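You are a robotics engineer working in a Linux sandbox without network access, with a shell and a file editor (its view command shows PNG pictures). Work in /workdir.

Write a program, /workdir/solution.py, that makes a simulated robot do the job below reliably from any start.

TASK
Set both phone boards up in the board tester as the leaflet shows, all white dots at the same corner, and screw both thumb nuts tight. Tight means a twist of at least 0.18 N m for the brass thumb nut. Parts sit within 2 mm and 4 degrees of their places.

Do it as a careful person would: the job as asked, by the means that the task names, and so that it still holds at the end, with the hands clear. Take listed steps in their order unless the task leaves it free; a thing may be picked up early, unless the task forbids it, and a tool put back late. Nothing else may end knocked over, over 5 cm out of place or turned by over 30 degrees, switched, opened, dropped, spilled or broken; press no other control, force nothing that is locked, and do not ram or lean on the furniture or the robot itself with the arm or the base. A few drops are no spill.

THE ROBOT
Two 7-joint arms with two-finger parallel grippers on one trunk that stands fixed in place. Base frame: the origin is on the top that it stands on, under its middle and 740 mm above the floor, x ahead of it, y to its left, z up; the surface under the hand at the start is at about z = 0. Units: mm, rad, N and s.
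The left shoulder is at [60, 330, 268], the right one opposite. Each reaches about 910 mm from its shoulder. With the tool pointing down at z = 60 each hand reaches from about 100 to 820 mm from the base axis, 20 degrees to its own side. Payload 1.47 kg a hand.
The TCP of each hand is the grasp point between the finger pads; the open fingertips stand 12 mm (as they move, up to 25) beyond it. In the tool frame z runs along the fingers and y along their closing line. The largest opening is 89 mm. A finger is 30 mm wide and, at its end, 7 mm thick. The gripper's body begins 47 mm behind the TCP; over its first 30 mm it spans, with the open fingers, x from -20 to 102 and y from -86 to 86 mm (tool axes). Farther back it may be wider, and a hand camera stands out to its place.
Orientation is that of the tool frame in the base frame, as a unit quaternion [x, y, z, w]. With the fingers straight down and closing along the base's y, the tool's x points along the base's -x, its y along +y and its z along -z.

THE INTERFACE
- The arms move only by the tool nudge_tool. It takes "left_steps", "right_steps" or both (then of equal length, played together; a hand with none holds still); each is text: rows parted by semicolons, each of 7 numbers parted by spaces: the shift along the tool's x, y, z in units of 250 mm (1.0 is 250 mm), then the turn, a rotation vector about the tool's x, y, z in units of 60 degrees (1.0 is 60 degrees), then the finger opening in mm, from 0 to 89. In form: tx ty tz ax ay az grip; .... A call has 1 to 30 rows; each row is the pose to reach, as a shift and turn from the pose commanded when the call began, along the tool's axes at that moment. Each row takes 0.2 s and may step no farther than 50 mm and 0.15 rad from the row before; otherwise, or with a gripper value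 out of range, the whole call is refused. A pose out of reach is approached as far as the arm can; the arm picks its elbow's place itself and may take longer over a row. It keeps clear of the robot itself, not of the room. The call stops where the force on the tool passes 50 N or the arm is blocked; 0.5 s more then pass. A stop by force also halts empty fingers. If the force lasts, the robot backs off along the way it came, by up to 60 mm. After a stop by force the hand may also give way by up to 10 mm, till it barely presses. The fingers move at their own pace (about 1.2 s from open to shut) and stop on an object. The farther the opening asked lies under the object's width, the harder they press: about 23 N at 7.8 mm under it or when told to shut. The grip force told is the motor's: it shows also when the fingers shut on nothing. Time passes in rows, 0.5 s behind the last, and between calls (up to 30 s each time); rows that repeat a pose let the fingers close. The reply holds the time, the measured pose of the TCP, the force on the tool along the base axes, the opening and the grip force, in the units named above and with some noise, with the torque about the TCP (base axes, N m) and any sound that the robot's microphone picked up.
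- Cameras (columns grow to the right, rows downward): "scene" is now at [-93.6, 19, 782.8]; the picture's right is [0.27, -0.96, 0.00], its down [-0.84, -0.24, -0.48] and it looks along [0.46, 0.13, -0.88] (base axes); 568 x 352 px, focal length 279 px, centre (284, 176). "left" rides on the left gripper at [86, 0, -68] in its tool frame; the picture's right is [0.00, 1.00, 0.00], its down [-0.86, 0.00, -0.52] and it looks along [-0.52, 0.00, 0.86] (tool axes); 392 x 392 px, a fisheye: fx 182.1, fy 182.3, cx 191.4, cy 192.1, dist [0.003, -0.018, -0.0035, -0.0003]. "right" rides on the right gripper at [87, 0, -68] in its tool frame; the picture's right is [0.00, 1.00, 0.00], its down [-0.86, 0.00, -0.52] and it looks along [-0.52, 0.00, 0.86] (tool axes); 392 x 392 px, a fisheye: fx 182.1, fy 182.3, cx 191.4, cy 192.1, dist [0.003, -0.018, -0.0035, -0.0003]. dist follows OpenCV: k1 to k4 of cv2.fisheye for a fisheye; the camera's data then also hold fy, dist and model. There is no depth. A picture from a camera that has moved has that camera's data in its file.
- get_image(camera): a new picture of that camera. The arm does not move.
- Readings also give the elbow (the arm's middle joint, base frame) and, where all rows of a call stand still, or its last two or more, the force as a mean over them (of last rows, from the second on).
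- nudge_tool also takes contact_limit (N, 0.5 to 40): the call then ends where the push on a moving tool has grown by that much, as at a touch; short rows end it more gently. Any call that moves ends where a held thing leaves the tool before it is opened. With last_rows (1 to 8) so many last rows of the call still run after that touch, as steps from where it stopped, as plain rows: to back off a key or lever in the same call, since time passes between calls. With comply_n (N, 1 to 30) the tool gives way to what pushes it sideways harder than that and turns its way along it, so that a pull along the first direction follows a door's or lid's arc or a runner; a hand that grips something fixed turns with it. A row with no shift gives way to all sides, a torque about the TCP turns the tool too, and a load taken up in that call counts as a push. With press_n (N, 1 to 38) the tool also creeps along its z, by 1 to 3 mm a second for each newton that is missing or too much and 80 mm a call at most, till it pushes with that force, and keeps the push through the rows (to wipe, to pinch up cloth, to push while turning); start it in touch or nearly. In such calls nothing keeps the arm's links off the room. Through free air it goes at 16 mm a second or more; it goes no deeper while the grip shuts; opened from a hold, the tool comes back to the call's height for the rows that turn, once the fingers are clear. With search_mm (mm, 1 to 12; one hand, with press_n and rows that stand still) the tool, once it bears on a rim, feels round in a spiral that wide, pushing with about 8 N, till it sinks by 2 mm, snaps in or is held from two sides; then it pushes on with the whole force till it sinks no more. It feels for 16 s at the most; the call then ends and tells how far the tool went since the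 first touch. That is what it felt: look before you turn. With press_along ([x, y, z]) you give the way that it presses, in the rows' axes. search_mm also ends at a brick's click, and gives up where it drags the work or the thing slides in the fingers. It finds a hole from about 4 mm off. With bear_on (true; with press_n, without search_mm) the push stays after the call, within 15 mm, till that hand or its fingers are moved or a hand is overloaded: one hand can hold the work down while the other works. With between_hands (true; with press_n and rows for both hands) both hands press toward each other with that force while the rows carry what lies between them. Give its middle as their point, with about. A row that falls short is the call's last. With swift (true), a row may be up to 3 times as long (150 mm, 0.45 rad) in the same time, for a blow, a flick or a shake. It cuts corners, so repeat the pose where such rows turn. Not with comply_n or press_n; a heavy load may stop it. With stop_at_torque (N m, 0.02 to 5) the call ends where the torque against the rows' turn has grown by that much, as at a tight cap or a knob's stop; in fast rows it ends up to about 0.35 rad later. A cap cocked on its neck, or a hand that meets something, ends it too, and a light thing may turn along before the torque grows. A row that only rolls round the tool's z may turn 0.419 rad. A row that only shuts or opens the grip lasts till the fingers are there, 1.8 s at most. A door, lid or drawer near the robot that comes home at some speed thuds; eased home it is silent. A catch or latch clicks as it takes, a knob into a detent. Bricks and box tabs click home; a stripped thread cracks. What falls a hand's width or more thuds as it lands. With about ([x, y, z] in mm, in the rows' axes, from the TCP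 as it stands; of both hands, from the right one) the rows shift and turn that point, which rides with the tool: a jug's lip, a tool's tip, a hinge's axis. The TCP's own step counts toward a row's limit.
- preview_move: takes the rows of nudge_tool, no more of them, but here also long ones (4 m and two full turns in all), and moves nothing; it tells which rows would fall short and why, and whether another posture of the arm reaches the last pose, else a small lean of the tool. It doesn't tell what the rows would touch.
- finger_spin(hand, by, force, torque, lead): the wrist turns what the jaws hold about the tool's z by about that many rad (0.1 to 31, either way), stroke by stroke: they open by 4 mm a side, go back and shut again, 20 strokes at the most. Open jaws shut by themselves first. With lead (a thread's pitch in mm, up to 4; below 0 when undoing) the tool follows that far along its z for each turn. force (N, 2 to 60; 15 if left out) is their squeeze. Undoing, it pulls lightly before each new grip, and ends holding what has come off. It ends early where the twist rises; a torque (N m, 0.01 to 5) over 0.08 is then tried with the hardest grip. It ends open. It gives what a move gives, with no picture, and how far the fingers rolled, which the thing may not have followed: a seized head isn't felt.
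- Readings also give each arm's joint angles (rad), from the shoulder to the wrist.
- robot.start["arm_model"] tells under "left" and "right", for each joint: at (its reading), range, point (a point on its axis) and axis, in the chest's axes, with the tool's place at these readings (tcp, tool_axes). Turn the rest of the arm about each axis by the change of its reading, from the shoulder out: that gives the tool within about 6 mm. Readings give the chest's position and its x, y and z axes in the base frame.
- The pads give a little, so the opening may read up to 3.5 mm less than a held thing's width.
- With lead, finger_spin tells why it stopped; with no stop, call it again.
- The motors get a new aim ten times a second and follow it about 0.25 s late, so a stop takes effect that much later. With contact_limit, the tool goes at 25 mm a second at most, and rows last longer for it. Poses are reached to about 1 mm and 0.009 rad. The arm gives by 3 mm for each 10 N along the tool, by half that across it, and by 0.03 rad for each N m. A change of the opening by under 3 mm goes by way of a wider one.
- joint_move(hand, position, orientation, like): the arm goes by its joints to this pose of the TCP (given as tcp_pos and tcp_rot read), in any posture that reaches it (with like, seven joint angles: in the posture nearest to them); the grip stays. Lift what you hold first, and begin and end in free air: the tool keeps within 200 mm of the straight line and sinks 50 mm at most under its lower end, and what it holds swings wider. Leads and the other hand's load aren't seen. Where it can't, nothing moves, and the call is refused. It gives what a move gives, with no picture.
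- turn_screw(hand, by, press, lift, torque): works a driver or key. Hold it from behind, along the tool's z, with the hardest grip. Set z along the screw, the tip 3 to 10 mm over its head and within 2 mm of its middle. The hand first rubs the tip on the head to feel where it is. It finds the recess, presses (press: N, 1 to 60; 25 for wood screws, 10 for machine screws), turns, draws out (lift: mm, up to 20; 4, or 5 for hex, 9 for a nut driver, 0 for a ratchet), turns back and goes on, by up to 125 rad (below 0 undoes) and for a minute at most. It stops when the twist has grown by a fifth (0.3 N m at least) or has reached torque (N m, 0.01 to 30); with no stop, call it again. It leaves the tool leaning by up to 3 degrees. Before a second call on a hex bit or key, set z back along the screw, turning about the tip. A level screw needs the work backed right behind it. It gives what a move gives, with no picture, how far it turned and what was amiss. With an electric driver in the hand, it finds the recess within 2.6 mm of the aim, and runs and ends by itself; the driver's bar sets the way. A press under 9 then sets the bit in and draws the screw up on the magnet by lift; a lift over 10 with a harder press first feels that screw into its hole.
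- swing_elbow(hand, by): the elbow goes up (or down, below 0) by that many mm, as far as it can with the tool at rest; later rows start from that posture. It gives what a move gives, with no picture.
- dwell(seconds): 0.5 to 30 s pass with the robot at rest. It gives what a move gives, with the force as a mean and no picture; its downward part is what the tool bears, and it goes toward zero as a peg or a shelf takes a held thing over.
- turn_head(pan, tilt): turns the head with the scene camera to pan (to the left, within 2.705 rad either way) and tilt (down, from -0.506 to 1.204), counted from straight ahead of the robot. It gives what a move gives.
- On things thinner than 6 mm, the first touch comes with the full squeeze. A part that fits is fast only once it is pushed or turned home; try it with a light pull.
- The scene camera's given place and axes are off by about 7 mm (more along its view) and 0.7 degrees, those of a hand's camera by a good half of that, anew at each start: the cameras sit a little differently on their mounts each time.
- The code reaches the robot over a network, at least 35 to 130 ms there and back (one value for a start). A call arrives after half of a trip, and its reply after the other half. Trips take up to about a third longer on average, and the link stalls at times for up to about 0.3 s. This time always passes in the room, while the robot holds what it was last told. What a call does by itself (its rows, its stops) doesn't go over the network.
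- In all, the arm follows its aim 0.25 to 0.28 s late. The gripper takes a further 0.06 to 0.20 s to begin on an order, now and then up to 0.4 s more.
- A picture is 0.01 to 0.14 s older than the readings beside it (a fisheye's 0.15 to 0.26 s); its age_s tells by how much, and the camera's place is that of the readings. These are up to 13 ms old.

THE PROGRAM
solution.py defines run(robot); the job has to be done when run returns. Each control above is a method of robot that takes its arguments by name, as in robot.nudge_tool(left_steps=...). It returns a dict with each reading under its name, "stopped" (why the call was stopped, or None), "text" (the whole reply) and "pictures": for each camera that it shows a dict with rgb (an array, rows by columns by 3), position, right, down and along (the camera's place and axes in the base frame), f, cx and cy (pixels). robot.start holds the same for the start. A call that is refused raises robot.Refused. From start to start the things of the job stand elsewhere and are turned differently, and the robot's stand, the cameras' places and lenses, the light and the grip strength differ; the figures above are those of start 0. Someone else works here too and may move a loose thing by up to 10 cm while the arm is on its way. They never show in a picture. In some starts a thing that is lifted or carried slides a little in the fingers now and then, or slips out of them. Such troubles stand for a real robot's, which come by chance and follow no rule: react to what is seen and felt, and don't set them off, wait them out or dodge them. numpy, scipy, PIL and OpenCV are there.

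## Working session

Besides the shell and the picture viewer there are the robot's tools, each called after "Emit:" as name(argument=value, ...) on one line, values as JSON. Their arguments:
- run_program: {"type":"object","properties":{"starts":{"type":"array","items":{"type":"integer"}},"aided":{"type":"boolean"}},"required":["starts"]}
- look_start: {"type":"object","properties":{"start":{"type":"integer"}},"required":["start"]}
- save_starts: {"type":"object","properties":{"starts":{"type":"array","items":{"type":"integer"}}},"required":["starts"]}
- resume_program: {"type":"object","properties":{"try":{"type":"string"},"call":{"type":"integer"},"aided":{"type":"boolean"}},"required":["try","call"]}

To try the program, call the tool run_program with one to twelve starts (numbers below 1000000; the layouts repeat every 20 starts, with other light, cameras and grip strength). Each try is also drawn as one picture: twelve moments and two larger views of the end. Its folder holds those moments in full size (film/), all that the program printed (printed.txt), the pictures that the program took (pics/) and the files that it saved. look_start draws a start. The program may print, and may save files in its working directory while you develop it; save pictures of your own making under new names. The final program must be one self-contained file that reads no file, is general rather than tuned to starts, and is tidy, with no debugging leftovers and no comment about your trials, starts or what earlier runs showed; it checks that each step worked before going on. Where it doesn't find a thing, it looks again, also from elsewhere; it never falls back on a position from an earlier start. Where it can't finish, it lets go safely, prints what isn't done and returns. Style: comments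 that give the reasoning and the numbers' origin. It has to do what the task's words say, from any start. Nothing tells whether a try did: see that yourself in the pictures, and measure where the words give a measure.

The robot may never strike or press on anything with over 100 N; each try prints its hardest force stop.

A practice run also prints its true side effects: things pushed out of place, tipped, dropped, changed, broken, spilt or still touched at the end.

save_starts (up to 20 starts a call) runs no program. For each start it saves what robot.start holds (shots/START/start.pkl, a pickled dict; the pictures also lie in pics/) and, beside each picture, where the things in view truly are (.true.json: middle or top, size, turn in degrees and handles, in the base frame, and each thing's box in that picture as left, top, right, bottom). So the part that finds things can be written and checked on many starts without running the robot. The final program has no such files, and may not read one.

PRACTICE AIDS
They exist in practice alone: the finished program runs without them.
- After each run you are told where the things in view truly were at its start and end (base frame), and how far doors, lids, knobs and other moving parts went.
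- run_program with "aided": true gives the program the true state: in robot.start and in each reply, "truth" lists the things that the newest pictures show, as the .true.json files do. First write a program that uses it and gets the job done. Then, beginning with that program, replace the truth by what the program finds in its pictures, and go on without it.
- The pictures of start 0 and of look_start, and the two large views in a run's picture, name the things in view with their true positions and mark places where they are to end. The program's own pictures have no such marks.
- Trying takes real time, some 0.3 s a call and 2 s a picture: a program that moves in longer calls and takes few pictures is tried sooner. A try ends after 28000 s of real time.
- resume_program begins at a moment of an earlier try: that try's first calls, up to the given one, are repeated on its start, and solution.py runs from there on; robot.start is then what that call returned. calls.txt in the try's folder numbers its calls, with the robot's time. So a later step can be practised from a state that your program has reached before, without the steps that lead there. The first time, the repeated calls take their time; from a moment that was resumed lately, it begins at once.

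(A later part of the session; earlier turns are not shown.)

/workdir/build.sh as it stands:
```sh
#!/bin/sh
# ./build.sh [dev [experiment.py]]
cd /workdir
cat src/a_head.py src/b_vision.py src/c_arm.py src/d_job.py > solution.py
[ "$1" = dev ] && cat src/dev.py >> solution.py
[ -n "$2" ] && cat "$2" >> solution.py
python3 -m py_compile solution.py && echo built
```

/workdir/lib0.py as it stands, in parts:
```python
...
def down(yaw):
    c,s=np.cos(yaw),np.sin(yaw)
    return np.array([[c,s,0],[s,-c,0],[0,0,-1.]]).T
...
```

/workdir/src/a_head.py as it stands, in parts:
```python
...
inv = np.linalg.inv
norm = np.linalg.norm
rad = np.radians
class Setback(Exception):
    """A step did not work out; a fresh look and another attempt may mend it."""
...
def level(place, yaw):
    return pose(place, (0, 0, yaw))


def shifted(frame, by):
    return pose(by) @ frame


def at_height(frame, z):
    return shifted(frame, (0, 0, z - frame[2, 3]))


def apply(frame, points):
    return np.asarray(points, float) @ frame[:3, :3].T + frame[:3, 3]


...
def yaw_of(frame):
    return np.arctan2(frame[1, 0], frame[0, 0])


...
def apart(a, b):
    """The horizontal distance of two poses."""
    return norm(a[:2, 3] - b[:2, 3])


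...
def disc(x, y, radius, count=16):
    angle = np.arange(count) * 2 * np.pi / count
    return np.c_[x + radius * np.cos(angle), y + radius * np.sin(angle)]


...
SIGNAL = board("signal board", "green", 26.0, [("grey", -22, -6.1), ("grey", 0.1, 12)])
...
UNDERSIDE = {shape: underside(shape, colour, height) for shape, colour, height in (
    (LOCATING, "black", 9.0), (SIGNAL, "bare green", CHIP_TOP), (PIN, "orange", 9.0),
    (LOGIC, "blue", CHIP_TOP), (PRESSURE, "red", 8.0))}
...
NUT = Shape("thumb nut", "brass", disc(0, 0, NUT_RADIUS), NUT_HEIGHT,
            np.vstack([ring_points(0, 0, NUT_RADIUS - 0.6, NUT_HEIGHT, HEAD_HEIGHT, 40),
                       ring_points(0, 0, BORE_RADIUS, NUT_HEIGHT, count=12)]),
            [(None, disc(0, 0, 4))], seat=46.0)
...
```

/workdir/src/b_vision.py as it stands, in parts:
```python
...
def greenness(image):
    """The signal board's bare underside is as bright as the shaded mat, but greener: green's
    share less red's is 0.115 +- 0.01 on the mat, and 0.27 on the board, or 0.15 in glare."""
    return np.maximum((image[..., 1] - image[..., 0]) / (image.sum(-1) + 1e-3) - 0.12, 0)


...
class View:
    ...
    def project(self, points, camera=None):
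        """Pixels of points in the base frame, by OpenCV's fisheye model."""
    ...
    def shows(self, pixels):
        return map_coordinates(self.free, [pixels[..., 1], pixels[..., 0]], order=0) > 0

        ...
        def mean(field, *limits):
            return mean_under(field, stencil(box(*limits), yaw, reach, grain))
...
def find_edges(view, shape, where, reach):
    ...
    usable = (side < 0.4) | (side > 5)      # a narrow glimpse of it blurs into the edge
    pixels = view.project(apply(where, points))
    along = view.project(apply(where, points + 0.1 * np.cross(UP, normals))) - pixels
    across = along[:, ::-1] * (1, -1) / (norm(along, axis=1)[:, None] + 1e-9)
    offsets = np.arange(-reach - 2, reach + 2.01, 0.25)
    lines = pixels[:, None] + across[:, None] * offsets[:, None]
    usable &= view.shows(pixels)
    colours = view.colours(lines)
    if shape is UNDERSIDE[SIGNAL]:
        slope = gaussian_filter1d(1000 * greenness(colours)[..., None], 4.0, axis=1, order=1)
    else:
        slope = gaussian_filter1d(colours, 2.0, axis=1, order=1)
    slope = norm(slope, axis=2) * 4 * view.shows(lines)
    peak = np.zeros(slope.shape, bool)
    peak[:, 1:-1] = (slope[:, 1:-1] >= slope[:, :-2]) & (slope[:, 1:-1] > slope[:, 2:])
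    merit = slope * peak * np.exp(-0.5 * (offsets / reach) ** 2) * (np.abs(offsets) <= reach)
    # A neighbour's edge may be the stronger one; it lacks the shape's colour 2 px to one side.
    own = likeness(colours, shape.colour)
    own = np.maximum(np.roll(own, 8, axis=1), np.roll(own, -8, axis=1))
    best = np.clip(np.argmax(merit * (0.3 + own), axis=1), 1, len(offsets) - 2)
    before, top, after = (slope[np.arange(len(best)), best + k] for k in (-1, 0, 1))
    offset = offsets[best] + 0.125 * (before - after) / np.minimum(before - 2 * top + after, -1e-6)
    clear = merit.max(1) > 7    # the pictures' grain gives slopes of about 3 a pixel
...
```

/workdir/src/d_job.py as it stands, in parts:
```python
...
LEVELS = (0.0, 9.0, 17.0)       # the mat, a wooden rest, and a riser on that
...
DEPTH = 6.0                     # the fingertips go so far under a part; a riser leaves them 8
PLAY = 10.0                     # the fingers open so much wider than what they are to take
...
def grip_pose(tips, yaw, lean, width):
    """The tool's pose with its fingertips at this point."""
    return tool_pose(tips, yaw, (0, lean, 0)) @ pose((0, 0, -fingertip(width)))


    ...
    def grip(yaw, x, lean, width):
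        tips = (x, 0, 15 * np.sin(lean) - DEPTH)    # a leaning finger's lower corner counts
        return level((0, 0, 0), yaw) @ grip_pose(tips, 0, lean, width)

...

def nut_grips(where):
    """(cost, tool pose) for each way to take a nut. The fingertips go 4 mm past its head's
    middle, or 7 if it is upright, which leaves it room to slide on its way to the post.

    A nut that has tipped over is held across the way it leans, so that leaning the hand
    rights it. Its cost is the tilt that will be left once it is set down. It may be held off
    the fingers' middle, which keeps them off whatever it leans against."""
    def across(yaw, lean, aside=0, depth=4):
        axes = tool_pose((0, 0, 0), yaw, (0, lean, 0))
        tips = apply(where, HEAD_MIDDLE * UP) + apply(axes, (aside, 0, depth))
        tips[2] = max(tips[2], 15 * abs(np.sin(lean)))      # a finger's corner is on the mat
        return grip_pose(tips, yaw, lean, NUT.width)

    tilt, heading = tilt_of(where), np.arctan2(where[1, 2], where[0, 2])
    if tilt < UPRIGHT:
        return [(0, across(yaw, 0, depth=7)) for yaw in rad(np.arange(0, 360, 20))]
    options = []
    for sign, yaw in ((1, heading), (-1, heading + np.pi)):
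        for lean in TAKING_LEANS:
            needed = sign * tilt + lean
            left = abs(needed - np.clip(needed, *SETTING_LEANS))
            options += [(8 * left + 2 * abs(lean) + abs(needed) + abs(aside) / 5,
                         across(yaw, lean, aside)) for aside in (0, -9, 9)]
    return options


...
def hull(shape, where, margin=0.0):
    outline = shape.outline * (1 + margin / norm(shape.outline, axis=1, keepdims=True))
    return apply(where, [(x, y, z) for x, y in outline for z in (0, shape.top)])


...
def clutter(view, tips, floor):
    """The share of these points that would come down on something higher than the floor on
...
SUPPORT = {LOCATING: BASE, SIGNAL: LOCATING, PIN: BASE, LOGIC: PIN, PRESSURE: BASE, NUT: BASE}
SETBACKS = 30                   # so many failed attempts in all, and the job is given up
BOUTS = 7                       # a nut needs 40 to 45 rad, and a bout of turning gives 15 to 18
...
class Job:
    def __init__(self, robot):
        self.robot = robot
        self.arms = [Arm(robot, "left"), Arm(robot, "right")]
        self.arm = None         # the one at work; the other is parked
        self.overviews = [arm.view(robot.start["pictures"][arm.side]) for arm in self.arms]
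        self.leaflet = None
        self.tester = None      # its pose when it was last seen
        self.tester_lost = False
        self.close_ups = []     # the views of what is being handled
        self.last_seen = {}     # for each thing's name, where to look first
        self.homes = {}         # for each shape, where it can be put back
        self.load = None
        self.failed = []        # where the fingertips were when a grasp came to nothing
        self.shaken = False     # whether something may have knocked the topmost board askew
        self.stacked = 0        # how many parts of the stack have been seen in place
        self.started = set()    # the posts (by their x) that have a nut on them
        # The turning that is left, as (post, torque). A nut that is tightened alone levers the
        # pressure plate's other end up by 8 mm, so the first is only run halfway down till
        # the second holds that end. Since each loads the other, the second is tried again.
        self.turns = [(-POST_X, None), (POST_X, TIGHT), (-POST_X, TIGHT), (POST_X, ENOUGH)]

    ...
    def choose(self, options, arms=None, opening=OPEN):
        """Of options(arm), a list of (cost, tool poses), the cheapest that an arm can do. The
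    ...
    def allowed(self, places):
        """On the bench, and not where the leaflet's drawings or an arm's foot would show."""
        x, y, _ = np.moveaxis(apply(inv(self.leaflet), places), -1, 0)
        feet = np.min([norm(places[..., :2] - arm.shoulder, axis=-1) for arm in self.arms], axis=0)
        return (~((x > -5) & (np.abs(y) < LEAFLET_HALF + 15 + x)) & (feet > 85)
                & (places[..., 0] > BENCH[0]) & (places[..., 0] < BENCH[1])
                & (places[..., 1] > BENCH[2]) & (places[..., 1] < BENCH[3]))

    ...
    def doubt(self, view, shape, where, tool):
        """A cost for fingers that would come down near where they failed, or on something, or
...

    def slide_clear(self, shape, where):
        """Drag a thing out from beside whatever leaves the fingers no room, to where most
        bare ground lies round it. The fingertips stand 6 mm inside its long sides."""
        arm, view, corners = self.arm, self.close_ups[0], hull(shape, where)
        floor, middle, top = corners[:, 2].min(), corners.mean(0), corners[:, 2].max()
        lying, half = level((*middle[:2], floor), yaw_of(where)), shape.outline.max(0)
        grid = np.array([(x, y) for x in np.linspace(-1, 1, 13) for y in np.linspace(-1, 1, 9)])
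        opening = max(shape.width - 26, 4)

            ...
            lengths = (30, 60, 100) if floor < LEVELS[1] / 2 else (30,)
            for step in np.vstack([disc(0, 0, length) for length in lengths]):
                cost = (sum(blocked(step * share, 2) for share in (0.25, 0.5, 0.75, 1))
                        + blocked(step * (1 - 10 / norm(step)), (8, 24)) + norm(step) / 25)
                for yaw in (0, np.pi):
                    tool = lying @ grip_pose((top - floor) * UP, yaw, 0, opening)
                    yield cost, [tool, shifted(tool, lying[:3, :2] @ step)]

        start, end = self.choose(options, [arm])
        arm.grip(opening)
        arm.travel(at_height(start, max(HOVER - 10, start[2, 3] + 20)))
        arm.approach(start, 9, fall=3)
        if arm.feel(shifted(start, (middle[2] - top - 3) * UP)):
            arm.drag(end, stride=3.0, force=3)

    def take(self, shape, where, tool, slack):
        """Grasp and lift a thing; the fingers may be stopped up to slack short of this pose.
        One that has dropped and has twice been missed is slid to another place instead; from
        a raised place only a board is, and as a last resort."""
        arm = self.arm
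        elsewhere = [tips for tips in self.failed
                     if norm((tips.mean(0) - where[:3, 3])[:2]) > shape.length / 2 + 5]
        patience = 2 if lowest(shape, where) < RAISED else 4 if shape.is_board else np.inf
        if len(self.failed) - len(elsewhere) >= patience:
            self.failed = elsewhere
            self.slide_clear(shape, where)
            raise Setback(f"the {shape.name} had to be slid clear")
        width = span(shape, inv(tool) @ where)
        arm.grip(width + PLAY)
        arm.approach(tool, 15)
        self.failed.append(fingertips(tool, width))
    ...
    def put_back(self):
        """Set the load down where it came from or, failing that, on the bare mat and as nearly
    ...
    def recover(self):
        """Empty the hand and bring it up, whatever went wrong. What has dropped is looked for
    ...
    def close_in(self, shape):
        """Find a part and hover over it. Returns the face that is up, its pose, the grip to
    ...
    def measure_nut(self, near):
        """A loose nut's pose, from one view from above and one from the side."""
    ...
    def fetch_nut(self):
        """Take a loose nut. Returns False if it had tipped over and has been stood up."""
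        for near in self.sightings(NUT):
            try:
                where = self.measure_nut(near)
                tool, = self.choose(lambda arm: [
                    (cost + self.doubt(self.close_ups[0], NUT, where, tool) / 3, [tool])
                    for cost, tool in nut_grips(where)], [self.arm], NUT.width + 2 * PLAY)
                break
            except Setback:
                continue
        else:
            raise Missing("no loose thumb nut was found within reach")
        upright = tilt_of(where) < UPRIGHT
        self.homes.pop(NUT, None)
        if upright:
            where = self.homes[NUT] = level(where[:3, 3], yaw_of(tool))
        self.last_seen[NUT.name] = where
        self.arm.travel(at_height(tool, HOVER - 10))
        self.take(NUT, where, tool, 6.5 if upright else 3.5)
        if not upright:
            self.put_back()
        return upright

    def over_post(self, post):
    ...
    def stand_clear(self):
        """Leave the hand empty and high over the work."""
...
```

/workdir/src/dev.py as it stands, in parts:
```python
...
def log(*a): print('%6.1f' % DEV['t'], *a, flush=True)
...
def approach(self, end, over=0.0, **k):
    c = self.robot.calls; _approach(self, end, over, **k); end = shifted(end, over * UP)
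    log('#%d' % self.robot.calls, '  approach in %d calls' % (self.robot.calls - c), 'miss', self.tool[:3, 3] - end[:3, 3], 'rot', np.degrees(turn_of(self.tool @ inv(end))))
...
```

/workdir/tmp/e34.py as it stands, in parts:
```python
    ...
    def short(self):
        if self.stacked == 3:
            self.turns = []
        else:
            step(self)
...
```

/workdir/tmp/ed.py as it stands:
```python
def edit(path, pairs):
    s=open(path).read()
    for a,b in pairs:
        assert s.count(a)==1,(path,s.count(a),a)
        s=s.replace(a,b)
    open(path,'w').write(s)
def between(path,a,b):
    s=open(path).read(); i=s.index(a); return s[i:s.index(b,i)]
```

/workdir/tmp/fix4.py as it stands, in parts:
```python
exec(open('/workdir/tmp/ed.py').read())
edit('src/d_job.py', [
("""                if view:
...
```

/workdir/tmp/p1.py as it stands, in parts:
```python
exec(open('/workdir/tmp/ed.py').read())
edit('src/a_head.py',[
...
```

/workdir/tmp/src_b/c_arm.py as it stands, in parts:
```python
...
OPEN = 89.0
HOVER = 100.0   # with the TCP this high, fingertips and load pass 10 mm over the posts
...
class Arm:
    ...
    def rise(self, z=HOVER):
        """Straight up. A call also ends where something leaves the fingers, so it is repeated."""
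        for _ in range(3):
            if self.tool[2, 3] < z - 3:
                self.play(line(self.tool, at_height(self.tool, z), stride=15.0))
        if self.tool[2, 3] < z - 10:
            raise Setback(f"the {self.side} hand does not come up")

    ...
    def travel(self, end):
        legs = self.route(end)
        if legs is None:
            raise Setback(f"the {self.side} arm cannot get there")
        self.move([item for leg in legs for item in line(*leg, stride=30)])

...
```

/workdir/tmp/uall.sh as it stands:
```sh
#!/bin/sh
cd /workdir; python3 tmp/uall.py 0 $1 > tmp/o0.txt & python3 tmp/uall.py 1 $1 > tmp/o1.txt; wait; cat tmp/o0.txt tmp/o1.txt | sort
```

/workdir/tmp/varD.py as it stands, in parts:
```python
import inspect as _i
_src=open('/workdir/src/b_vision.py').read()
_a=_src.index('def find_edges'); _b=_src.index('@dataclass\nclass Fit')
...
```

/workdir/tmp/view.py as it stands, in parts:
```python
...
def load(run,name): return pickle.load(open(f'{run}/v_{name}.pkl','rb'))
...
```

View /workdir/tmp/o.png

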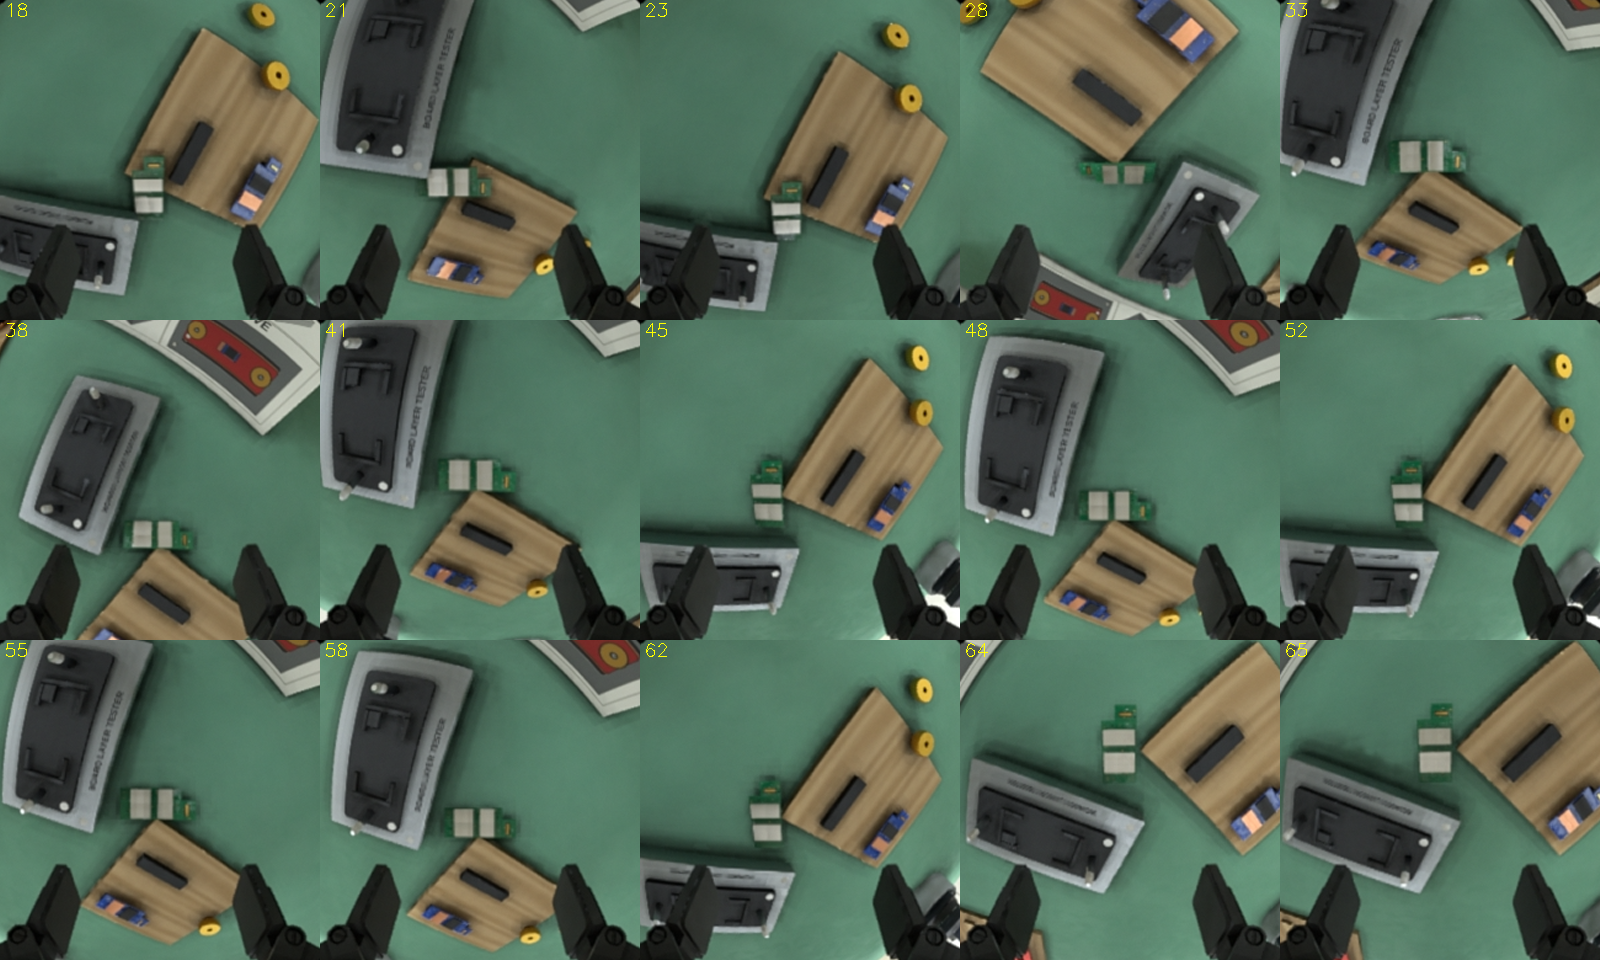

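```bash
cd /workdir; cp -r src tmp/src_c; cat > tmp/fix5.py <<'EOF'
exec(open('/workdir/tmp/ed.py').read())
edit('src/b_vision.py', [('''    if shape is UNDERSIDE[SIGNAL]:
        slope = gaussian_filter1d(1000 * greenness(colours)[..., None], 4.0, axis=1, order=1)
    else:
        slope = gaussian_filter1d(colours, 2.0, axis=1, order=1)
''','''    slope = gaussian_filter1d(colours, 2.0, axis=1, order=1)
    if shape is UNDERSIDE[SIGNAL]:      # scaled to a step of about 70, like that to other things
        slope = np.dstack([slope, gaussian_filter1d(450 * greenness(colours), 4.0, order=1)])
''')])
edit('src/d_job.py', [
('''def nut_grips(where):
    """(cost, tool pose) for each way to take a nut. The fingertips go 4 mm past its head's
    middle, or 7 if it is upright, which leaves it room to slide on its way to the post.

    A nut that has tipped over is held across the way it leans, so that leaning the hand
    rights it. Its cost is the tilt that will be left once it is set down. It may be held off
    the fingers' middle, which keeps them off whatever it leans against."""
    def across(yaw, lean, aside=0, depth=4):
''','''def nut_grips(where, cramped):
    """(cost, tool pose) for each way to take a nut. The fingertips go 4 mm past its head's
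    middle, or 7 if it is upright, which leaves it room to slide on its way to the post.

    A nut that has tipped over is held across the way it leans, so that leaning the hand
    rights it. Its cost is the tilt that will be left once it is set down. The fingers are
    wider than a nut, so one that lies against something is held off their middle."""
    def across(yaw, lean, aside, depth=4):
'''),
('''        return [(0, across(yaw, 0, depth=7)) for yaw in rad(np.arange(0, 360, 20))]
''','''        return [(abs(aside) / 9, across(yaw, 0, aside, 7)) for yaw in rad(np.arange(0, 360, 20))
                for aside in ((0, -9, 9) if cramped else (0,))]
'''),
('SETBACKS = 30 ','SETBACKS = 45 '),
('''        self.shaken = False     #''','''        self.slides = []        # (place, direction) of each attempt to slide something clear
        self.shaken = False     #'''),
(between('src/d_job.py','    def slide_clear(','        start, end = self.choose(options, [arm])'),
'''    def failed_elsewhere(self, shape, where):
        return [tips for tips in self.failed
                if norm((tips.mean(0) - where[:3, 3])[:2]) > shape.length / 2 + 5]

    def slide_clear(self, shape, where):
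        """Drag a thing out from beside whatever leaves the fingers no room, to where most
        bare ground lies round it. The fingertips stand 6 mm inside its long sides."""
        arm, view, corners = self.arm, self.close_ups[0], hull(shape, where)
        floor, middle, top = corners[:, 2].min(), corners.mean(0), corners[:, 2].max()
        lying, half = level((*middle[:2], floor), yaw_of(where)), shape.outline.max(0)
        grid = np.array([(x, y) for x in np.linspace(-1, 1, 13) for y in np.linspace(-1, 1, 9)])
        opening = max(shape.width - 26, 4)

        def blocked(centre, size):
            """How much is in the way of a rectangle with these half sizes, the thing apart."""
            points = grid * size + centre
            points = points[(np.abs(points) > half + 3).any(1)]
            points = apply(lying, np.c_[points, np.zeros(len(points))])
            unsure = ~self.allowed(points) + 0.3 * ~view.shows(view.project(points))
            return len(points) * clutter(view, points, floor) + unsure.sum() if len(points) else 0

        def options(_):
            # The fingers, with 4 mm to spare, keep off a wall that the thing lies against.
            aside = min([np.zeros(2), *disc(0, 0, 6, 4)],
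                        key=lambda item: blocked(item, (19, opening / 2 + 17)) + norm(item) / 2)
            # A board lags the fingertips by about 10 mm, and the fingers need 20 beside it.
            # A wooden rest is so light that it may come along, so there the way is kept short.
            lengths = (30, 60, 100) if floor < LEVELS[1] / 2 else (30,)
            for step in np.vstack([disc(0, 0, length) for length in lengths]):
                cost = (sum(blocked(step * share, half + 2) for share in (0.25, 0.5, 0.75, 1))
                        + blocked(step * (1 - 10 / norm(step)), half + (8, 24)) + norm(step) / 25)
                # Down a leaning thing's slope the fingertips just run off it; nor is it any
                # use to try the same way twice.
                way = lying[:3, :2] @ step / norm(step)
                cost += 60 * max(way @ where[:3, 2], 0) + 25 * sum(
                    norm(place - middle) < 15 and way @ tried > 0.7 for place, tried in self.slides)
                for yaw in (0, np.pi):
                    tool = lying @ grip_pose((*aside, top - floor), yaw, 0, opening)
                    yield cost, [tool, shifted(tool, way * norm(step))]

'''),
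('''        start, end = self.choose(options, [arm])
        arm.grip(opening)
''','''        start, end = self.choose(options, [arm])
        self.slides.append((middle, (end - start)[:3, 3] / apart(end, start)))
        arm.grip(opening)
'''),
('''        arm = self.arm
        elsewhere = [tips for tips in self.failed
                     if norm((tips.mean(0) - where[:3, 3])[:2]) > shape.length / 2 + 5]
''','''        arm, elsewhere = self.arm, self.failed_elsewhere(shape, where)
'''),
('''        """Take a loose nut. Returns False if it had tipped over and has been stood up."""
''','''        """Take a loose nut. Returns False if it first had to be stood up or set clear."""
'''),
('''                where = self.measure_nut(near)
                tool, = self.choose(lambda arm: [
                    (cost + self.doubt(self.close_ups[0], NUT, where, tool) / 3, [tool])
                    for cost, tool in nut_grips(where)], [self.arm], NUT.width + 2 * PLAY)
''','''                where = self.measure_nut(near)
                cramped = len(self.failed_elsewhere(NUT, where)) < len(self.failed)
                tool, = self.choose(lambda arm: [
                    (cost + self.doubt(self.close_ups[0], NUT, where, tool) / 3, [tool])
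                    for cost, tool in nut_grips(where, cramped)], [self.arm], NUT.width + 2 * PLAY)
'''),
('''        self.homes.pop(NUT, None)
        if upright:
''','''        serves = upright and apart(tool, where) < 5
        self.homes.pop(NUT, None)
        if serves:
'''),
('''        if not upright:
            self.put_back()
        return upright
''','''        if not serves:
            self.put_back()
        return serves
'''),
])
EOF
python3 tmp/fix5.py; awk 'length>100' src/[a-d]_*.py; grep -n "def clutter" -A8 src/d_job.py; tmp/uall.sh | grep sum
```

```text
152:def clutter(view, tips, floor):
153-    """The share of these points that would come down on something higher than the floor on
154-    which the thing lies. Only the mat and the rests' wood have known heights."""
155-    pixels = view.project(np.c_[tips[:, :2], np.full(len(tips), max(floor, LEVELS[1] / 2))])
156-    mat, wood = (likeness(view.colours(pixels), name) > 0.4 for name in ("mat", "wood"))
157-    free = mat | (wood & (np.maximum(tips[:, 2], floor + 4) > LEVELS[1]))
158-    return np.mean(~free & view.shows(pixels))
159-
160-
sum ok 35 bad 9 none 5 65 s
sum ok 46 bad 6 none 5 81 s
```

```bash
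cd /workdir; cat > tmp/e36.py <<'EOF'

def experiment(robot):
    """A nut and then a board are set down right beside the tester, to try taking them from there."""
    job = Job(robot)
    job.step(); job.step()
    def attempt(f):
        for _ in range(14):
            try:
                if f(): return True
            except Setback:
                job.recover()
    def beside(shape, y, x):
        arm = job.arm
        side = 1 if apply(inv(job.tester), arm.tool[:3, 3])[1] > 0 else -1
        yaws = (np.pi / 2, -np.pi / 2) if shape is NUT else (0, np.pi)
        held = job.load.held
        options = [(0, [job.tester @ level((x, side * y, 0), yaw) @ inv(held)]) for yaw in yaws]
        tool, = job.choose(lambda _: options, [arm])
        arm.travel(at_height(tool, HOVER))
        arm.approach(tool, 26 if shape is not NUT else 6, fall=3)
        job.last_seen[shape.name] = at_height(arm.tool @ held, 0)
        log('LET GO on purpose', shape.name)
        arm.grip(arm.gap + 6); job.load = None; arm.rise(); arm.grip(OPEN)
    try:
        attempt(job.fetch_nut)
        beside(NUT, 45 + 16.5, -30)
        # shove it against the wall
        log('RESULT nut', attempt(job.fetch_nut))
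        job.homes.pop(NUT, None); job.put_back()
        def take_board():
            face, where, grip, serves = job.close_in(SIGNAL)
            job.take(face, where, where @ grip, DEPTH + max(face.top - 3, 2))
            if not serves or face is not SIGNAL: raise Setback('has to be set down')
            return True
        attempt(take_board)
        beside(SIGNAL, 45 + 15, 20)
        log('RESULT board', attempt(take_board))
    finally:
        job.stand_clear()
EOF
./build.sh dev tmp/e36.py
```

```text
built
```

Emit:
run_program(starts=[206,207,208,209], aided=true)

```text
start 206: the program ran to its end; ended at 56 s after 54 calls; force stops 0; side effects: none; picture: runs/043_start206/film.png
truly, at the start (base frame, mm): tester base middle [330.0, 229.0, 29.0], turned -13.0 degrees; locating plate middle [308.0, 430.0, 22.0], turned -68.0 degrees; signal board middle [283.0, 100.0, 19.0], turned -78.0 degrees; pin plate middle [387.0, 461.0, 22.0], turned -68.0 degrees; logic board middle [213.0, 85.0, 19.0], turned -78.0 degrees; pressure plate middle [229.0, 399.0, 21.0], turned -68.0 degrees; brass thumb nut middle [310.0, -146.0, 8.0], turned -64.0 degrees; brass thumb nut middle [460.0, -101.0, 8.0], turned -129.0 degrees; board tester leaflet middle [644.0, 93.0, 133.0], turned -90.0 degrees; plate rest middle [308.0, 430.0, 9.0], turned -68.0 degrees; enamel mug middle [650.0, 700.0, 40.0], turned 60.0 degrees; board rest middle [254.0, 65.0, 9.0], turned -78.0 degrees
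truly, at the end (base frame, mm): tester base middle [330.0, 229.0, 29.0], turned -13.0 degrees; locating plate middle [308.0, 430.0, 22.0], turned -68.0 degrees; signal board middle [283.0, 100.0, 19.0], turned -78.0 degrees; pin plate middle [387.0, 461.0, 22.0], turned -68.0 degrees; logic board middle [213.0, 85.0, 19.0], turned -78.0 degrees; pressure plate middle [229.0, 399.0, 21.0], turned -68.0 degrees; brass thumb nut middle [298.0, -27.0, 8.0], turned -19.0 degrees; brass thumb nut middle [460.0, -101.0, 8.0], turned -129.0 degrees; board rest middle [254.0, 65.0, 9.0], turned -78.0 degrees; board tester leaflet middle [644.0, 93.0, 133.0], turned -90.0 degrees; plate rest middle [308.0, 430.0, 9.0], turned -68.0 degrees
                                                                                                  .                                                                                                                                                                                                                                                                                                                                                                                                               .                                                                                                                                                                                                                                                                                                                                                                                                               .                                                                                                                                                                                                                                                                                                                                                                                                               .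                                                                                                                                                                                                                                                                                                                                                                                                               .                                                                                                                                                                                                                                                                                                                                                                                                               .                                                                                                                                                                                                                                                                                                                                                                                                               .

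start 207: the program ran to its end; ended at 409 s after 380 calls; force stops 0; side effects: none; picture: runs/043_start207/film.png
truly, at the start (base frame, mm): tester base middle [416.0, 72.0, 29.0], turned -21.0 degrees; locating plate middle [258.0, 283.0, 22.0], turned -101.0 degrees; signal board middle [386.0, -67.0, 19.0], turned -76.0 degrees; pin plate middle [342.0, 267.0, 22.0], turned -101.0 degrees; logic board middle [317.0, -85.0, 19.0], turned -76.0 degrees; pressure plate middle [175.0, 299.0, 21.0], turned -101.0 degrees; brass thumb nut middle [326.0, -172.0, 17.0], turned 59.0 degrees; brass thumb nut middle [483.0, -89.0, 8.0], turned -33.0 degrees; board rest middle [358.0, -103.0, 9.0], turned -76.0 degrees; board tester leaflet middle [640.0, 98.0, 133.0], turned -88.0 degrees; plate rest middle [258.0, 283.0, 9.0], turned -101.0 degrees; insulating tape middle [660.0, -400.0, 10.0], turned -90.0 degrees
truly, at the end (base frame, mm): tester base middle [416.0, 72.0, 29.0], turned -21.0 degrees; locating plate middle [258.0, 283.0, 22.0], turned -101.0 degrees; signal board middle [402.0, 404.0, 2.0], turned 40.0 degrees; pin plate middle [342.0, 267.0, 22.0], turned -101.0 degrees; logic board middle [317.0, -85.0, 19.0], turned -76.0 degrees; pressure plate middle [175.0, 299.0, 21.0], turned -101.0 degrees; brass thumb nut middle [338.0, -244.0, 8.0], turned 118.0 degrees; brass thumb nut middle [483.0, -89.0, 8.0], turned -33.0 degrees; plate rest middle [258.0, 283.0, 9.0], turned -101.0 degrees; enamel mug middle [650.0, 600.0, 40.0], turned 60.0 degrees; board tester leaflet middle [640.0, 98.0, 133.0], turned -88.0 degrees
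                                                                                                  .                                                                                                                                                                                                                                                                                                                                                                                                               .                                                                                                                                                                                                                                                                                                                                                                                                               .                                                                                                                                                                                                                                                                                                                                                                                                               .                                                                                                                                                                                                                                                                                                                                                                                                               .                                                                                                                                                                                                                                                                                                                                                                                                               .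                                                                                                                                                                                                                                                                                                                                                                                                               .

start 208: the program ran to its end; ended at 146 s after 145 calls; force stops 0; side effects: none; picture: runs/043_start208/film.png
truly, at the start (base frame, mm): tester base middle [368.0, 119.0, 29.0], turned 21.0 degrees; locating plate middle [339.0, 413.0, 22.0], turned -57.0 degrees; signal board middle [309.0, -21.0, 19.0], turned -85.0 degrees; pin plate middle [410.0, 459.0, 22.0], turned -57.0 degrees; logic board middle [237.0, -28.0, 19.0], turned -85.0 degrees; pressure plate middle [268.0, 366.0, 21.0], turned -57.0 degrees; brass thumb nut middle [323.0, -168.0, 8.0], turned 59.0 degrees; brass thumb nut middle [284.0, -119.0, 17.0], turned -139.0 degrees; board tester leaflet middle [599.0, 220.0, 133.0], turned -91.0 degrees; board rest middle [275.0, -53.0, 9.0], turned -85.0 degrees; plate rest middle [339.0, 413.0, 9.0], turned -57.0 degrees
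truly, at the end (base frame, mm): tester base middle [368.0, 119.0, 29.0], turned 21.0 degrees; signal board middle [309.0, -21.0, 19.0], turned -85.0 degrees; logic board middle [237.0, -28.0, 19.0], turned -85.0 degrees; pressure plate middle [268.0, 366.0, 21.0], turned -57.0 degrees; brass thumb nut middle [323.0, -168.0, 8.0], turned 59.0 degrees; brass thumb nut middle [331.0, -250.0, 8.0], turned -99.0 degrees; board rest middle [275.0, -53.0, 9.0], turned -85.0 degrees; insulating tape middle [610.0, -350.0, 10.0], turned -90.0 degrees
                                                                                                  .                                                                                                                                                                                                                                                                                                                                                                                                               .                                                                                                                                                                                                                                                                                                                                                                                                               .                                                                                                                                                                                                                                                                                                                                                                                                               .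                                                                                                                                                                                                                                                                                                                                                                                                               .                                                                                                                                                                                                                                                                                                                                                                                                               .                                                                                                                                                                                                                                                                                                                                                                                                               .

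start 209: the program ran to its end; ended at 291 s after 296 calls; force stops 0; side effects: none; picture: runs/043_start209/film.png
truly, at the start (base frame, mm): tester base middle [334.0, 159.0, 29.0], turned -15.0 degrees; locating plate middle [339.0, 348.0, 22.0], turned -98.0 degrees; signal board middle [406.0, -4.0, 19.0], turned -100.0 degrees; pin plate middle [423.0, 337.0, 22.0], turned -98.0 degrees; logic board middle [335.0, 9.0, 19.0], turned -100.0 degrees; pressure plate middle [255.0, 360.0, 21.0], turned -98.0 degrees; brass thumb nut middle [242.0, -138.0, 8.0], turned 29.0 degrees; brass thumb nut middle [469.0, -148.0, 8.0], turned 112.0 degrees; board tester leaflet middle [628.0, 66.0, 133.0], turned -83.0 degrees; board rest middle [366.0, -25.0, 9.0], turned -100.0 degrees; plate rest middle [339.0, 348.0, 9.0], turned -98.0 degrees; enamel mug middle [650.0, 600.0, 40.0], turned 60.0 degrees; insulating tape middle [660.0, -400.0, 10.0], turned -90.0 degrees
truly, at the end (base frame, mm): tester base middle [334.0, 159.0, 29.0], turned -15.0 degrees; locating plate middle [339.0, 348.0, 22.0], turned -98.0 degrees; signal board middle [400.0, -188.0, 2.0], turned -20.0 degrees; logic board middle [335.0, 9.0, 19.0], turned -100.0 degrees; pressure plate middle [255.0, 360.0, 21.0], turned -98.0 degrees; brass thumb nut middle [306.0, -195.0, 8.0], turned 68.0 degrees; brass thumb nut middle [469.0, -148.0, 8.0], turned 112.0 degrees; board rest middle [366.0, -25.0, 9.0], turned -100.0 degrees; board tester leaflet middle [628.0, 66.0, 133.0], turned -83.0 degrees; insulating tape middle [660.0, -400.0, 10.0], turned -90.0 degrees
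                                                                                                  .                                                                                                                                                                                                                                                                                                                                                                                                               .                                                                                                                                                                                                                                                                                                                                                                                                               .                                                                                                                                                                                                                                                                                                                                                                                                               .                                                                                                                                                                                                                                                                                                                                                                                                               .                                                                                                                                                                                                                                                                                                                                                                                                               .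                                                                                                                                                                                                                                                                                                                                                                                                               .
```

```bash
cd /workdir; for d in runs/043*; do echo "== $d"; grep -E "SETBACK|RESULT|LET GO|Error|>> (slide|put_back|take)|drag|line [0-9]+, in" $d/printed.txt | cut -c1-170; done
```

```text
== runs/043_start206
  34.5 >> take thumb nut   6.5
  51.4 SETBACK the left arm stopped: stopped in row 10 (left hand): the held thing left the tool; the commanded pose is now the measured one
  File "solution.py", line 2100, in run
  File "solution.py", line 2139, in experiment
  File "solution.py", line 2132, in beside
  File "solution.py", line 940, in travel
  File "solution.py", line 799, in move
== runs/043_start207
  41.3 >> take thumb nut   6.5
  65.3 LET GO on purpose thumb nut
  78.1 >> take thumb nut   6.5
  86.4 SETBACK the fingers met something on the way to the thumb nut
  98.9 >> take thumb nut   6.5
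 113.9 >> put_back
 118.3 SETBACK the thumb nut slipped out of the fingers
 129.3 >> take thumb nut   6.5
 148.0 RESULT nut True
 148.0 >> put_back
 169.0 >> take signal board   8.0
 193.2 LET GO on purpose signal board
 204.2 >> take signal board   8.0
 211.0 SETBACK the fingers met something on the way to the signal board
 224.5 >> take signal board   8.0
 237.3 SETBACK the fingers met something on the way to the signal board
 253.2 >> take signal board   8.0
 253.2 >> slide_clear signal board 
 279.7 #259   drag {'stride': 3.0, 'force': 3} went [ 45.6 -40.9   0.2] F [0.1, 0.7, 1.3] None
 279.7 SETBACK the signal board had to be slid clear
 297.9 >> take signal board   8.0
 306.5 SETBACK the fingers met something on the way to the signal board
 323.0 >> take signal board   8.0
 334.6 SETBACK the fingers met something on the way to the signal board
 350.9 >> take signal board   8.0
 350.9 >> slide_clear signal board 
 364.6 #343   drag {'stride': 3.0, 'force': 3} went [ 10.6 -27.   -0.2] F [-0.6, 0.0, 4.1] None
 364.6 SETBACK the signal board had to be slid clear
 372.8 >> take signal board   8.0
 390.8 RESULT board True
 390.8 >> put_back
== runs/043_start208
  37.9 >> take thumb nut   6.5
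  59.1 LET GO on purpose thumb nut
  70.7 >> take thumb nut   6.5
  78.5 SETBACK the fingers met something on the way to the thumb nut
  89.6 >> take thumb nut   6.5
 103.8 >> put_back
 124.3 >> take thumb nut   6.5
 138.6 RESULT nut True
 138.6 >> put_back
 141.0 SETBACK the left arm stopped: stopped in row 4 (left hand): the held thing left the tool; the commanded pose is now the measured one
  File "solution.py", line 2100, in run
  File "solution.py", line 2142, in experiment
  File "solution.py", line 2088, in g
  File "solution.py", line 1530, in put_back
  File "solution.py", line 940, in travel
  File "solution.py", line 799, in move
== runs/043_start209
  38.2 >> take thumb nut   6.5
  58.7 LET GO on purpose thumb nut
  69.7 >> take thumb nut   6.5
  77.4 SETBACK the fingers met something on the way to the thumb nut
  88.4 >> take thumb nut   6.5
 103.3 >> put_back
 123.8 >> take thumb nut   6.5
 138.7 RESULT nut True
 138.7 >> put_back
 157.9 >> take signal board   8.0
 180.7 LET GO on purpose signal board
 187.7 >> take signal board   8.0
 195.0 SETBACK the fingers met something on the way to the signal board
 206.2 >> take signal board   8.0
 220.9 SETBACK the fingers did not close on the signal board
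 230.8 >> take signal board   8.0
 230.8 >> slide_clear signal board 
 249.6 #251   drag {'stride': 3.0, 'force': 3} went [-99.9 -14.2  -0.1] F [-0.5, -0.5, 1.6] None
 249.6 SETBACK the signal board had to be slid clear
 259.7 >> take signal board   8.0
 275.1 RESULT board True
 275.1 >> put_back
```

```bash
cd /workdir; ./build.sh dev
```

```text
built
```

Emit:
run_program(starts=[210,211,212,213,214], aided=true)

```text
start 210: the program ran to its end; ended at 875 s after 579 calls; force stops 0; side effects: none; picture: runs/044_start210/film.png
truly, at the start (base frame, mm): tester base middle [373.0, 99.0, 29.0], turned 151.0 degrees; locating plate middle [389.0, 349.0, 22.0], turned -84.0 degrees; signal board middle [445.0, -91.0, 19.0], turned -95.0 degrees; pin plate middle [474.0, 358.0, 22.0], turned -84.0 degrees; logic board middle [374.0, -85.0, 19.0], turned -95.0 degrees; pressure plate middle [305.0, 340.0, 21.0], turned -84.0 degrees; brass thumb nut middle [381.0, -180.0, 17.0], turned 134.0 degrees; brass thumb nut middle [439.0, -161.0, 17.0], turned -95.0 degrees; board tester leaflet middle [604.0, 7.0, 133.0], turned -90.0 degrees; plate rest middle [389.0, 349.0, 9.0], turned -84.0 degrees; board rest middle [407.0, -116.0, 9.0], turned -95.0 degrees
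truly, at the end (base frame, mm): tester base middle [373.0, 99.0, 29.0], turned 151.0 degrees; locating plate middle [374.0, 99.0, 25.0], turned 151.0 degrees; pin plate middle [373.0, 99.0, 34.0], turned 151.0 degrees; logic board middle [373.0, 99.0, 37.0], turned 151.0 degrees; pressure plate middle [373.0, 99.0, 42.0], turned 151.0 degrees; brass thumb nut middle [331.0, 122.0, 54.0], turned 43.0 degrees; brass thumb nut middle [415.0, 76.0, 54.0], turned -7.0 degrees; plate rest middle [389.0, 349.0, 9.0], turned -84.0 degrees; board tester leaflet middle [604.0, 7.0, 133.0], turned -90.0 degrees; board rest middle [407.0, -116.0, 9.0], turned -95.0 degrees
                                                                                                  .                                                                                                                                                                                                                                                                                                                                                                                                               .                                                                                                                                                                                                                                                                                                                                                                                                               .                                                                                                                                                                                                                                                                                                                                                                                                               .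                                                                                                                                                                                                                                                                                                                                                                                                               .                                                                                                                                                                                                                                                                                                                                                                                                               .                                                                                                                                                                                                                                                                                                                                                                                                               .

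start 211: the program ran to its end; ended at 860 s after 549 calls; force stops 0; side effects: none; picture: runs/044_start211/film.png
truly, at the start (base frame, mm): tester base middle [438.0, 242.0, 29.0], turned 123.0 degrees; locating plate middle [402.0, 453.0, 22.0], turned -86.0 degrees; signal board middle [381.0, 68.0, 19.0], turned -89.0 degrees; pin plate middle [487.0, 458.0, 22.0], turned -86.0 degrees; logic board middle [309.0, 67.0, 19.0], turned -89.0 degrees; pressure plate middle [317.0, 447.0, 21.0], turned -86.0 degrees; brass thumb nut middle [243.0, -139.0, 8.0], turned 121.0 degrees; brass thumb nut middle [486.0, -16.0, 8.0], turned 90.0 degrees; board rest middle [345.0, 40.0, 9.0], turned -89.0 degrees; plate rest middle [402.0, 453.0, 9.0], turned -86.0 degrees; board tester leaflet middle [657.0, 172.0, 133.0], turned -89.0 degrees
truly, at the end (base frame, mm): tester base middle [438.0, 242.0, 29.0], turned 123.0 degrees; locating plate middle [437.0, 243.0, 25.0], turned 123.0 degrees; pin plate middle [438.0, 242.0, 34.0], turned 123.0 degrees; logic board middle [438.0, 242.0, 37.0], turned 123.0 degrees; pressure plate middle [438.0, 242.0, 42.0], turned 123.0 degrees; brass thumb nut middle [412.0, 283.0, 54.0], turned 75.0 degrees; brass thumb nut middle [464.0, 202.0, 54.0], turned -117.0 degrees; plate rest middle [402.0, 453.0, 9.0], turned -86.0 degrees; board tester leaflet middle [657.0, 172.0, 133.0], turned -89.0 degrees; board rest middle [345.0, 40.0, 9.0], turned -89.0 degrees
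                                                                                                  .                                                                                                                                                                                                                                                                                                                                                                                                               .                                                                                                                                                                                                                                                                                                                                                                                                               .                                                                                                                                                                                                                                                                                                                                                                                                               .                                                                                                                                                                                                                                                                                                                                                                                                               .                                                                                                                                                                                                                                                                                                                                                                                                               .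                                                                                                                                                                                                                                                                                                                                                                                                               .

start 212: the program ran to its end; ended at 940 s after 580 calls; force stops 0; side effects: none; picture: runs/044_start212/film.png
truly, at the start (base frame, mm): tester base middle [287.0, 131.0, 29.0], turned 37.0 degrees; locating plate middle [350.0, 369.0, 22.0], turned -94.0 degrees; signal board middle [350.0, -75.0, 19.0], turned -110.0 degrees; pin plate middle [435.0, 363.0, 22.0], turned -94.0 degrees; logic board middle [283.0, -50.0, 19.0], turned -110.0 degrees; pressure plate middle [266.0, 376.0, 21.0], turned -94.0 degrees; brass thumb nut middle [283.0, -131.0, 17.0], turned -54.0 degrees; brass thumb nut middle [468.0, -96.0, 8.0], turned 45.0 degrees; board tester leaflet middle [600.0, 162.0, 133.0], turned -91.0 degrees; board rest middle [307.0, -89.0, 9.0], turned -110.0 degrees; plate rest middle [350.0, 369.0, 9.0], turned -94.0 degrees; insulating tape middle [610.0, -350.0, 10.0], turned -90.0 degrees
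truly, at the end (base frame, mm): tester base middle [286.0, 131.0, 29.0], turned 38.0 degrees; locating plate middle [286.0, 131.0, 25.0], turned 38.0 degrees; pin plate middle [286.0, 131.0, 34.0], turned 38.0 degrees; logic board middle [286.0, 131.0, 37.0], turned 38.0 degrees; pressure plate middle [286.0, 131.0, 42.0], turned 38.0 degrees; brass thumb nut middle [248.0, 102.0, 54.0], turned 85.0 degrees; brass thumb nut middle [324.0, 161.0, 54.0], turned 159.0 degrees; plate rest middle [350.0, 369.0, 9.0], turned -94.0 degrees; board tester leaflet middle [600.0, 162.0, 133.0], turned -91.0 degrees; board rest middle [307.0, -89.0, 9.0], turned -110.0 degrees
                                                                                                  .                                                                                                                                                                                                                                                                                                                                                                                                               .                                                                                                                                                                                                                                                                                                                                                                                                               .                                                                                                                                                                                                                                                                                                                                                                                                               .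                                                                                                                                                                                                                                                                                                                                                                                                               .                                                                                                                                                                                                                                                                                                                                                                                                               .                                                                                                                                                                                                                                                                                                                                                                                                               .

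start 213: the program ran to its end; ended at 781 s after 515 calls; force stops 0; side effects: none; picture: runs/044_start213/film.png
truly, at the start (base frame, mm): tester base middle [352.0, 2.0, 29.0], turned -19.0 degrees; locating plate middle [338.0, 207.0, 22.0], turned -67.0 degrees; signal board middle [421.0, -143.0, 19.0], turned -82.0 degrees; pin plate middle [416.0, 241.0, 22.0], turned -67.0 degrees; logic board middle [350.0, -153.0, 19.0], turned -82.0 degrees; pressure plate middle [260.0, 174.0, 21.0], turned -67.0 degrees; brass thumb nut middle [153.0, -44.0, 8.0], turned -29.0 degrees; brass thumb nut middle [461.0, -221.0, 17.0], turned 156.0 degrees; plate rest middle [338.0, 207.0, 9.0], turned -67.0 degrees; board tester leaflet middle [623.0, -26.0, 133.0], turned -93.0 degrees; board rest middle [389.0, -175.0, 9.0], turned -82.0 degrees; insulating tape middle [660.0, -450.0, 10.0], turned -90.0 degrees
truly, at the end (base frame, mm): tester base middle [352.0, 2.0, 29.0], turned -18.0 degrees; locating plate middle [352.0, 2.0, 25.0], turned -18.0 degrees; pin plate middle [352.0, 2.0, 34.0], turned -18.0 degrees; logic board middle [352.0, 2.0, 37.0], turned -18.0 degrees; pressure plate middle [352.0, 2.0, 42.0], turned -18.0 degrees; brass thumb nut middle [397.0, -13.0, 54.0], turned -106.0 degrees; brass thumb nut middle [306.0, 17.0, 54.0], turned -88.0 degrees; board tester leaflet middle [623.0, -26.0, 133.0], turned -93.0 degrees; board rest middle [389.0, -175.0, 9.0], turned -82.0 degrees; plate rest middle [338.0, 207.0, 9.0], turned -67.0 degrees
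                                                                                                  .                                                                                                                                                                                                                                                                                                                                                                                                               .                                                                                                                                                                                                                                                                                                                                                                                                               .                                                                                                                                                                                                                                                                                                                                                                                                               .                                                                                                                                                                                                                                                                                                                                                                                                               .                                                                                                                                                                                                                                                                                                                                                                                                               .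                                                                                                                                                                                                                                                                                                                                                                                                               .

start 214: the program ran to its end; ended at 1091 s after 855 calls; force stops 0; side effects: none; picture: runs/044_start214/film.png
truly, at the start (base frame, mm): tester base middle [301.0, 193.0, 29.0], turned -142.0 degrees; locating plate middle [353.0, 402.0, 22.0], turned -102.0 degrees; signal board middle [326.0, -3.0, 19.0], turned -105.0 degrees; pin plate middle [437.0, 385.0, 22.0], turned -102.0 degrees; logic board middle [257.0, 16.0, 19.0], turned -105.0 degrees; pressure plate middle [270.0, 420.0, 21.0], turned -102.0 degrees; brass thumb nut middle [284.0, -215.0, 8.0], turned 50.0 degrees; brass thumb nut middle [402.0, -142.0, 8.0], turned 132.0 degrees; plate rest middle [353.0, 402.0, 9.0], turned -102.0 degrees; board tester leaflet middle [605.0, 155.0, 133.0], turned -91.0 degrees; board rest middle [284.0, -20.0, 9.0], turned -105.0 degrees; enamel mug middle [600.0, 650.0, 40.0], turned 60.0 degrees
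truly, at the end (base frame, mm): tester base middle [300.0, 193.0, 29.0], turned -142.0 degrees; locating plate middle [300.0, 193.0, 25.0], turned -142.0 degrees; pin plate middle [300.0, 193.0, 34.0], turned -142.0 degrees; logic board middle [301.0, 193.0, 37.0], turned -142.0 degrees; pressure plate middle [300.0, 193.0, 42.0], turned -142.0 degrees; brass thumb nut middle [262.0, 164.0, 54.0], turned -37.0 degrees; brass thumb nut middle [338.0, 223.0, 54.0], turned 162.0 degrees; board rest middle [284.0, -20.0, 9.0], turned -105.0 degrees; plate rest middle [353.0, 402.0, 9.0], turned -102.0 degrees; board tester leaflet middle [605.0, 155.0, 133.0], turned -91.0 degrees
                                                                                                  .                                                                                                                                                                                                                                                                                                                                                                                                               .                                                                                                                                                                                                                                                                                                                                                                                                               .                                                                                                                                                                                                                                                                                                                                                                                                               .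                                                                                                                                                                                                                                                                                                                                                                                                               .                                                                                                                                                                                                                                                                                                                                                                                                               .                                                                                                                                                                                                                                                                                                                                                                                                               .
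```

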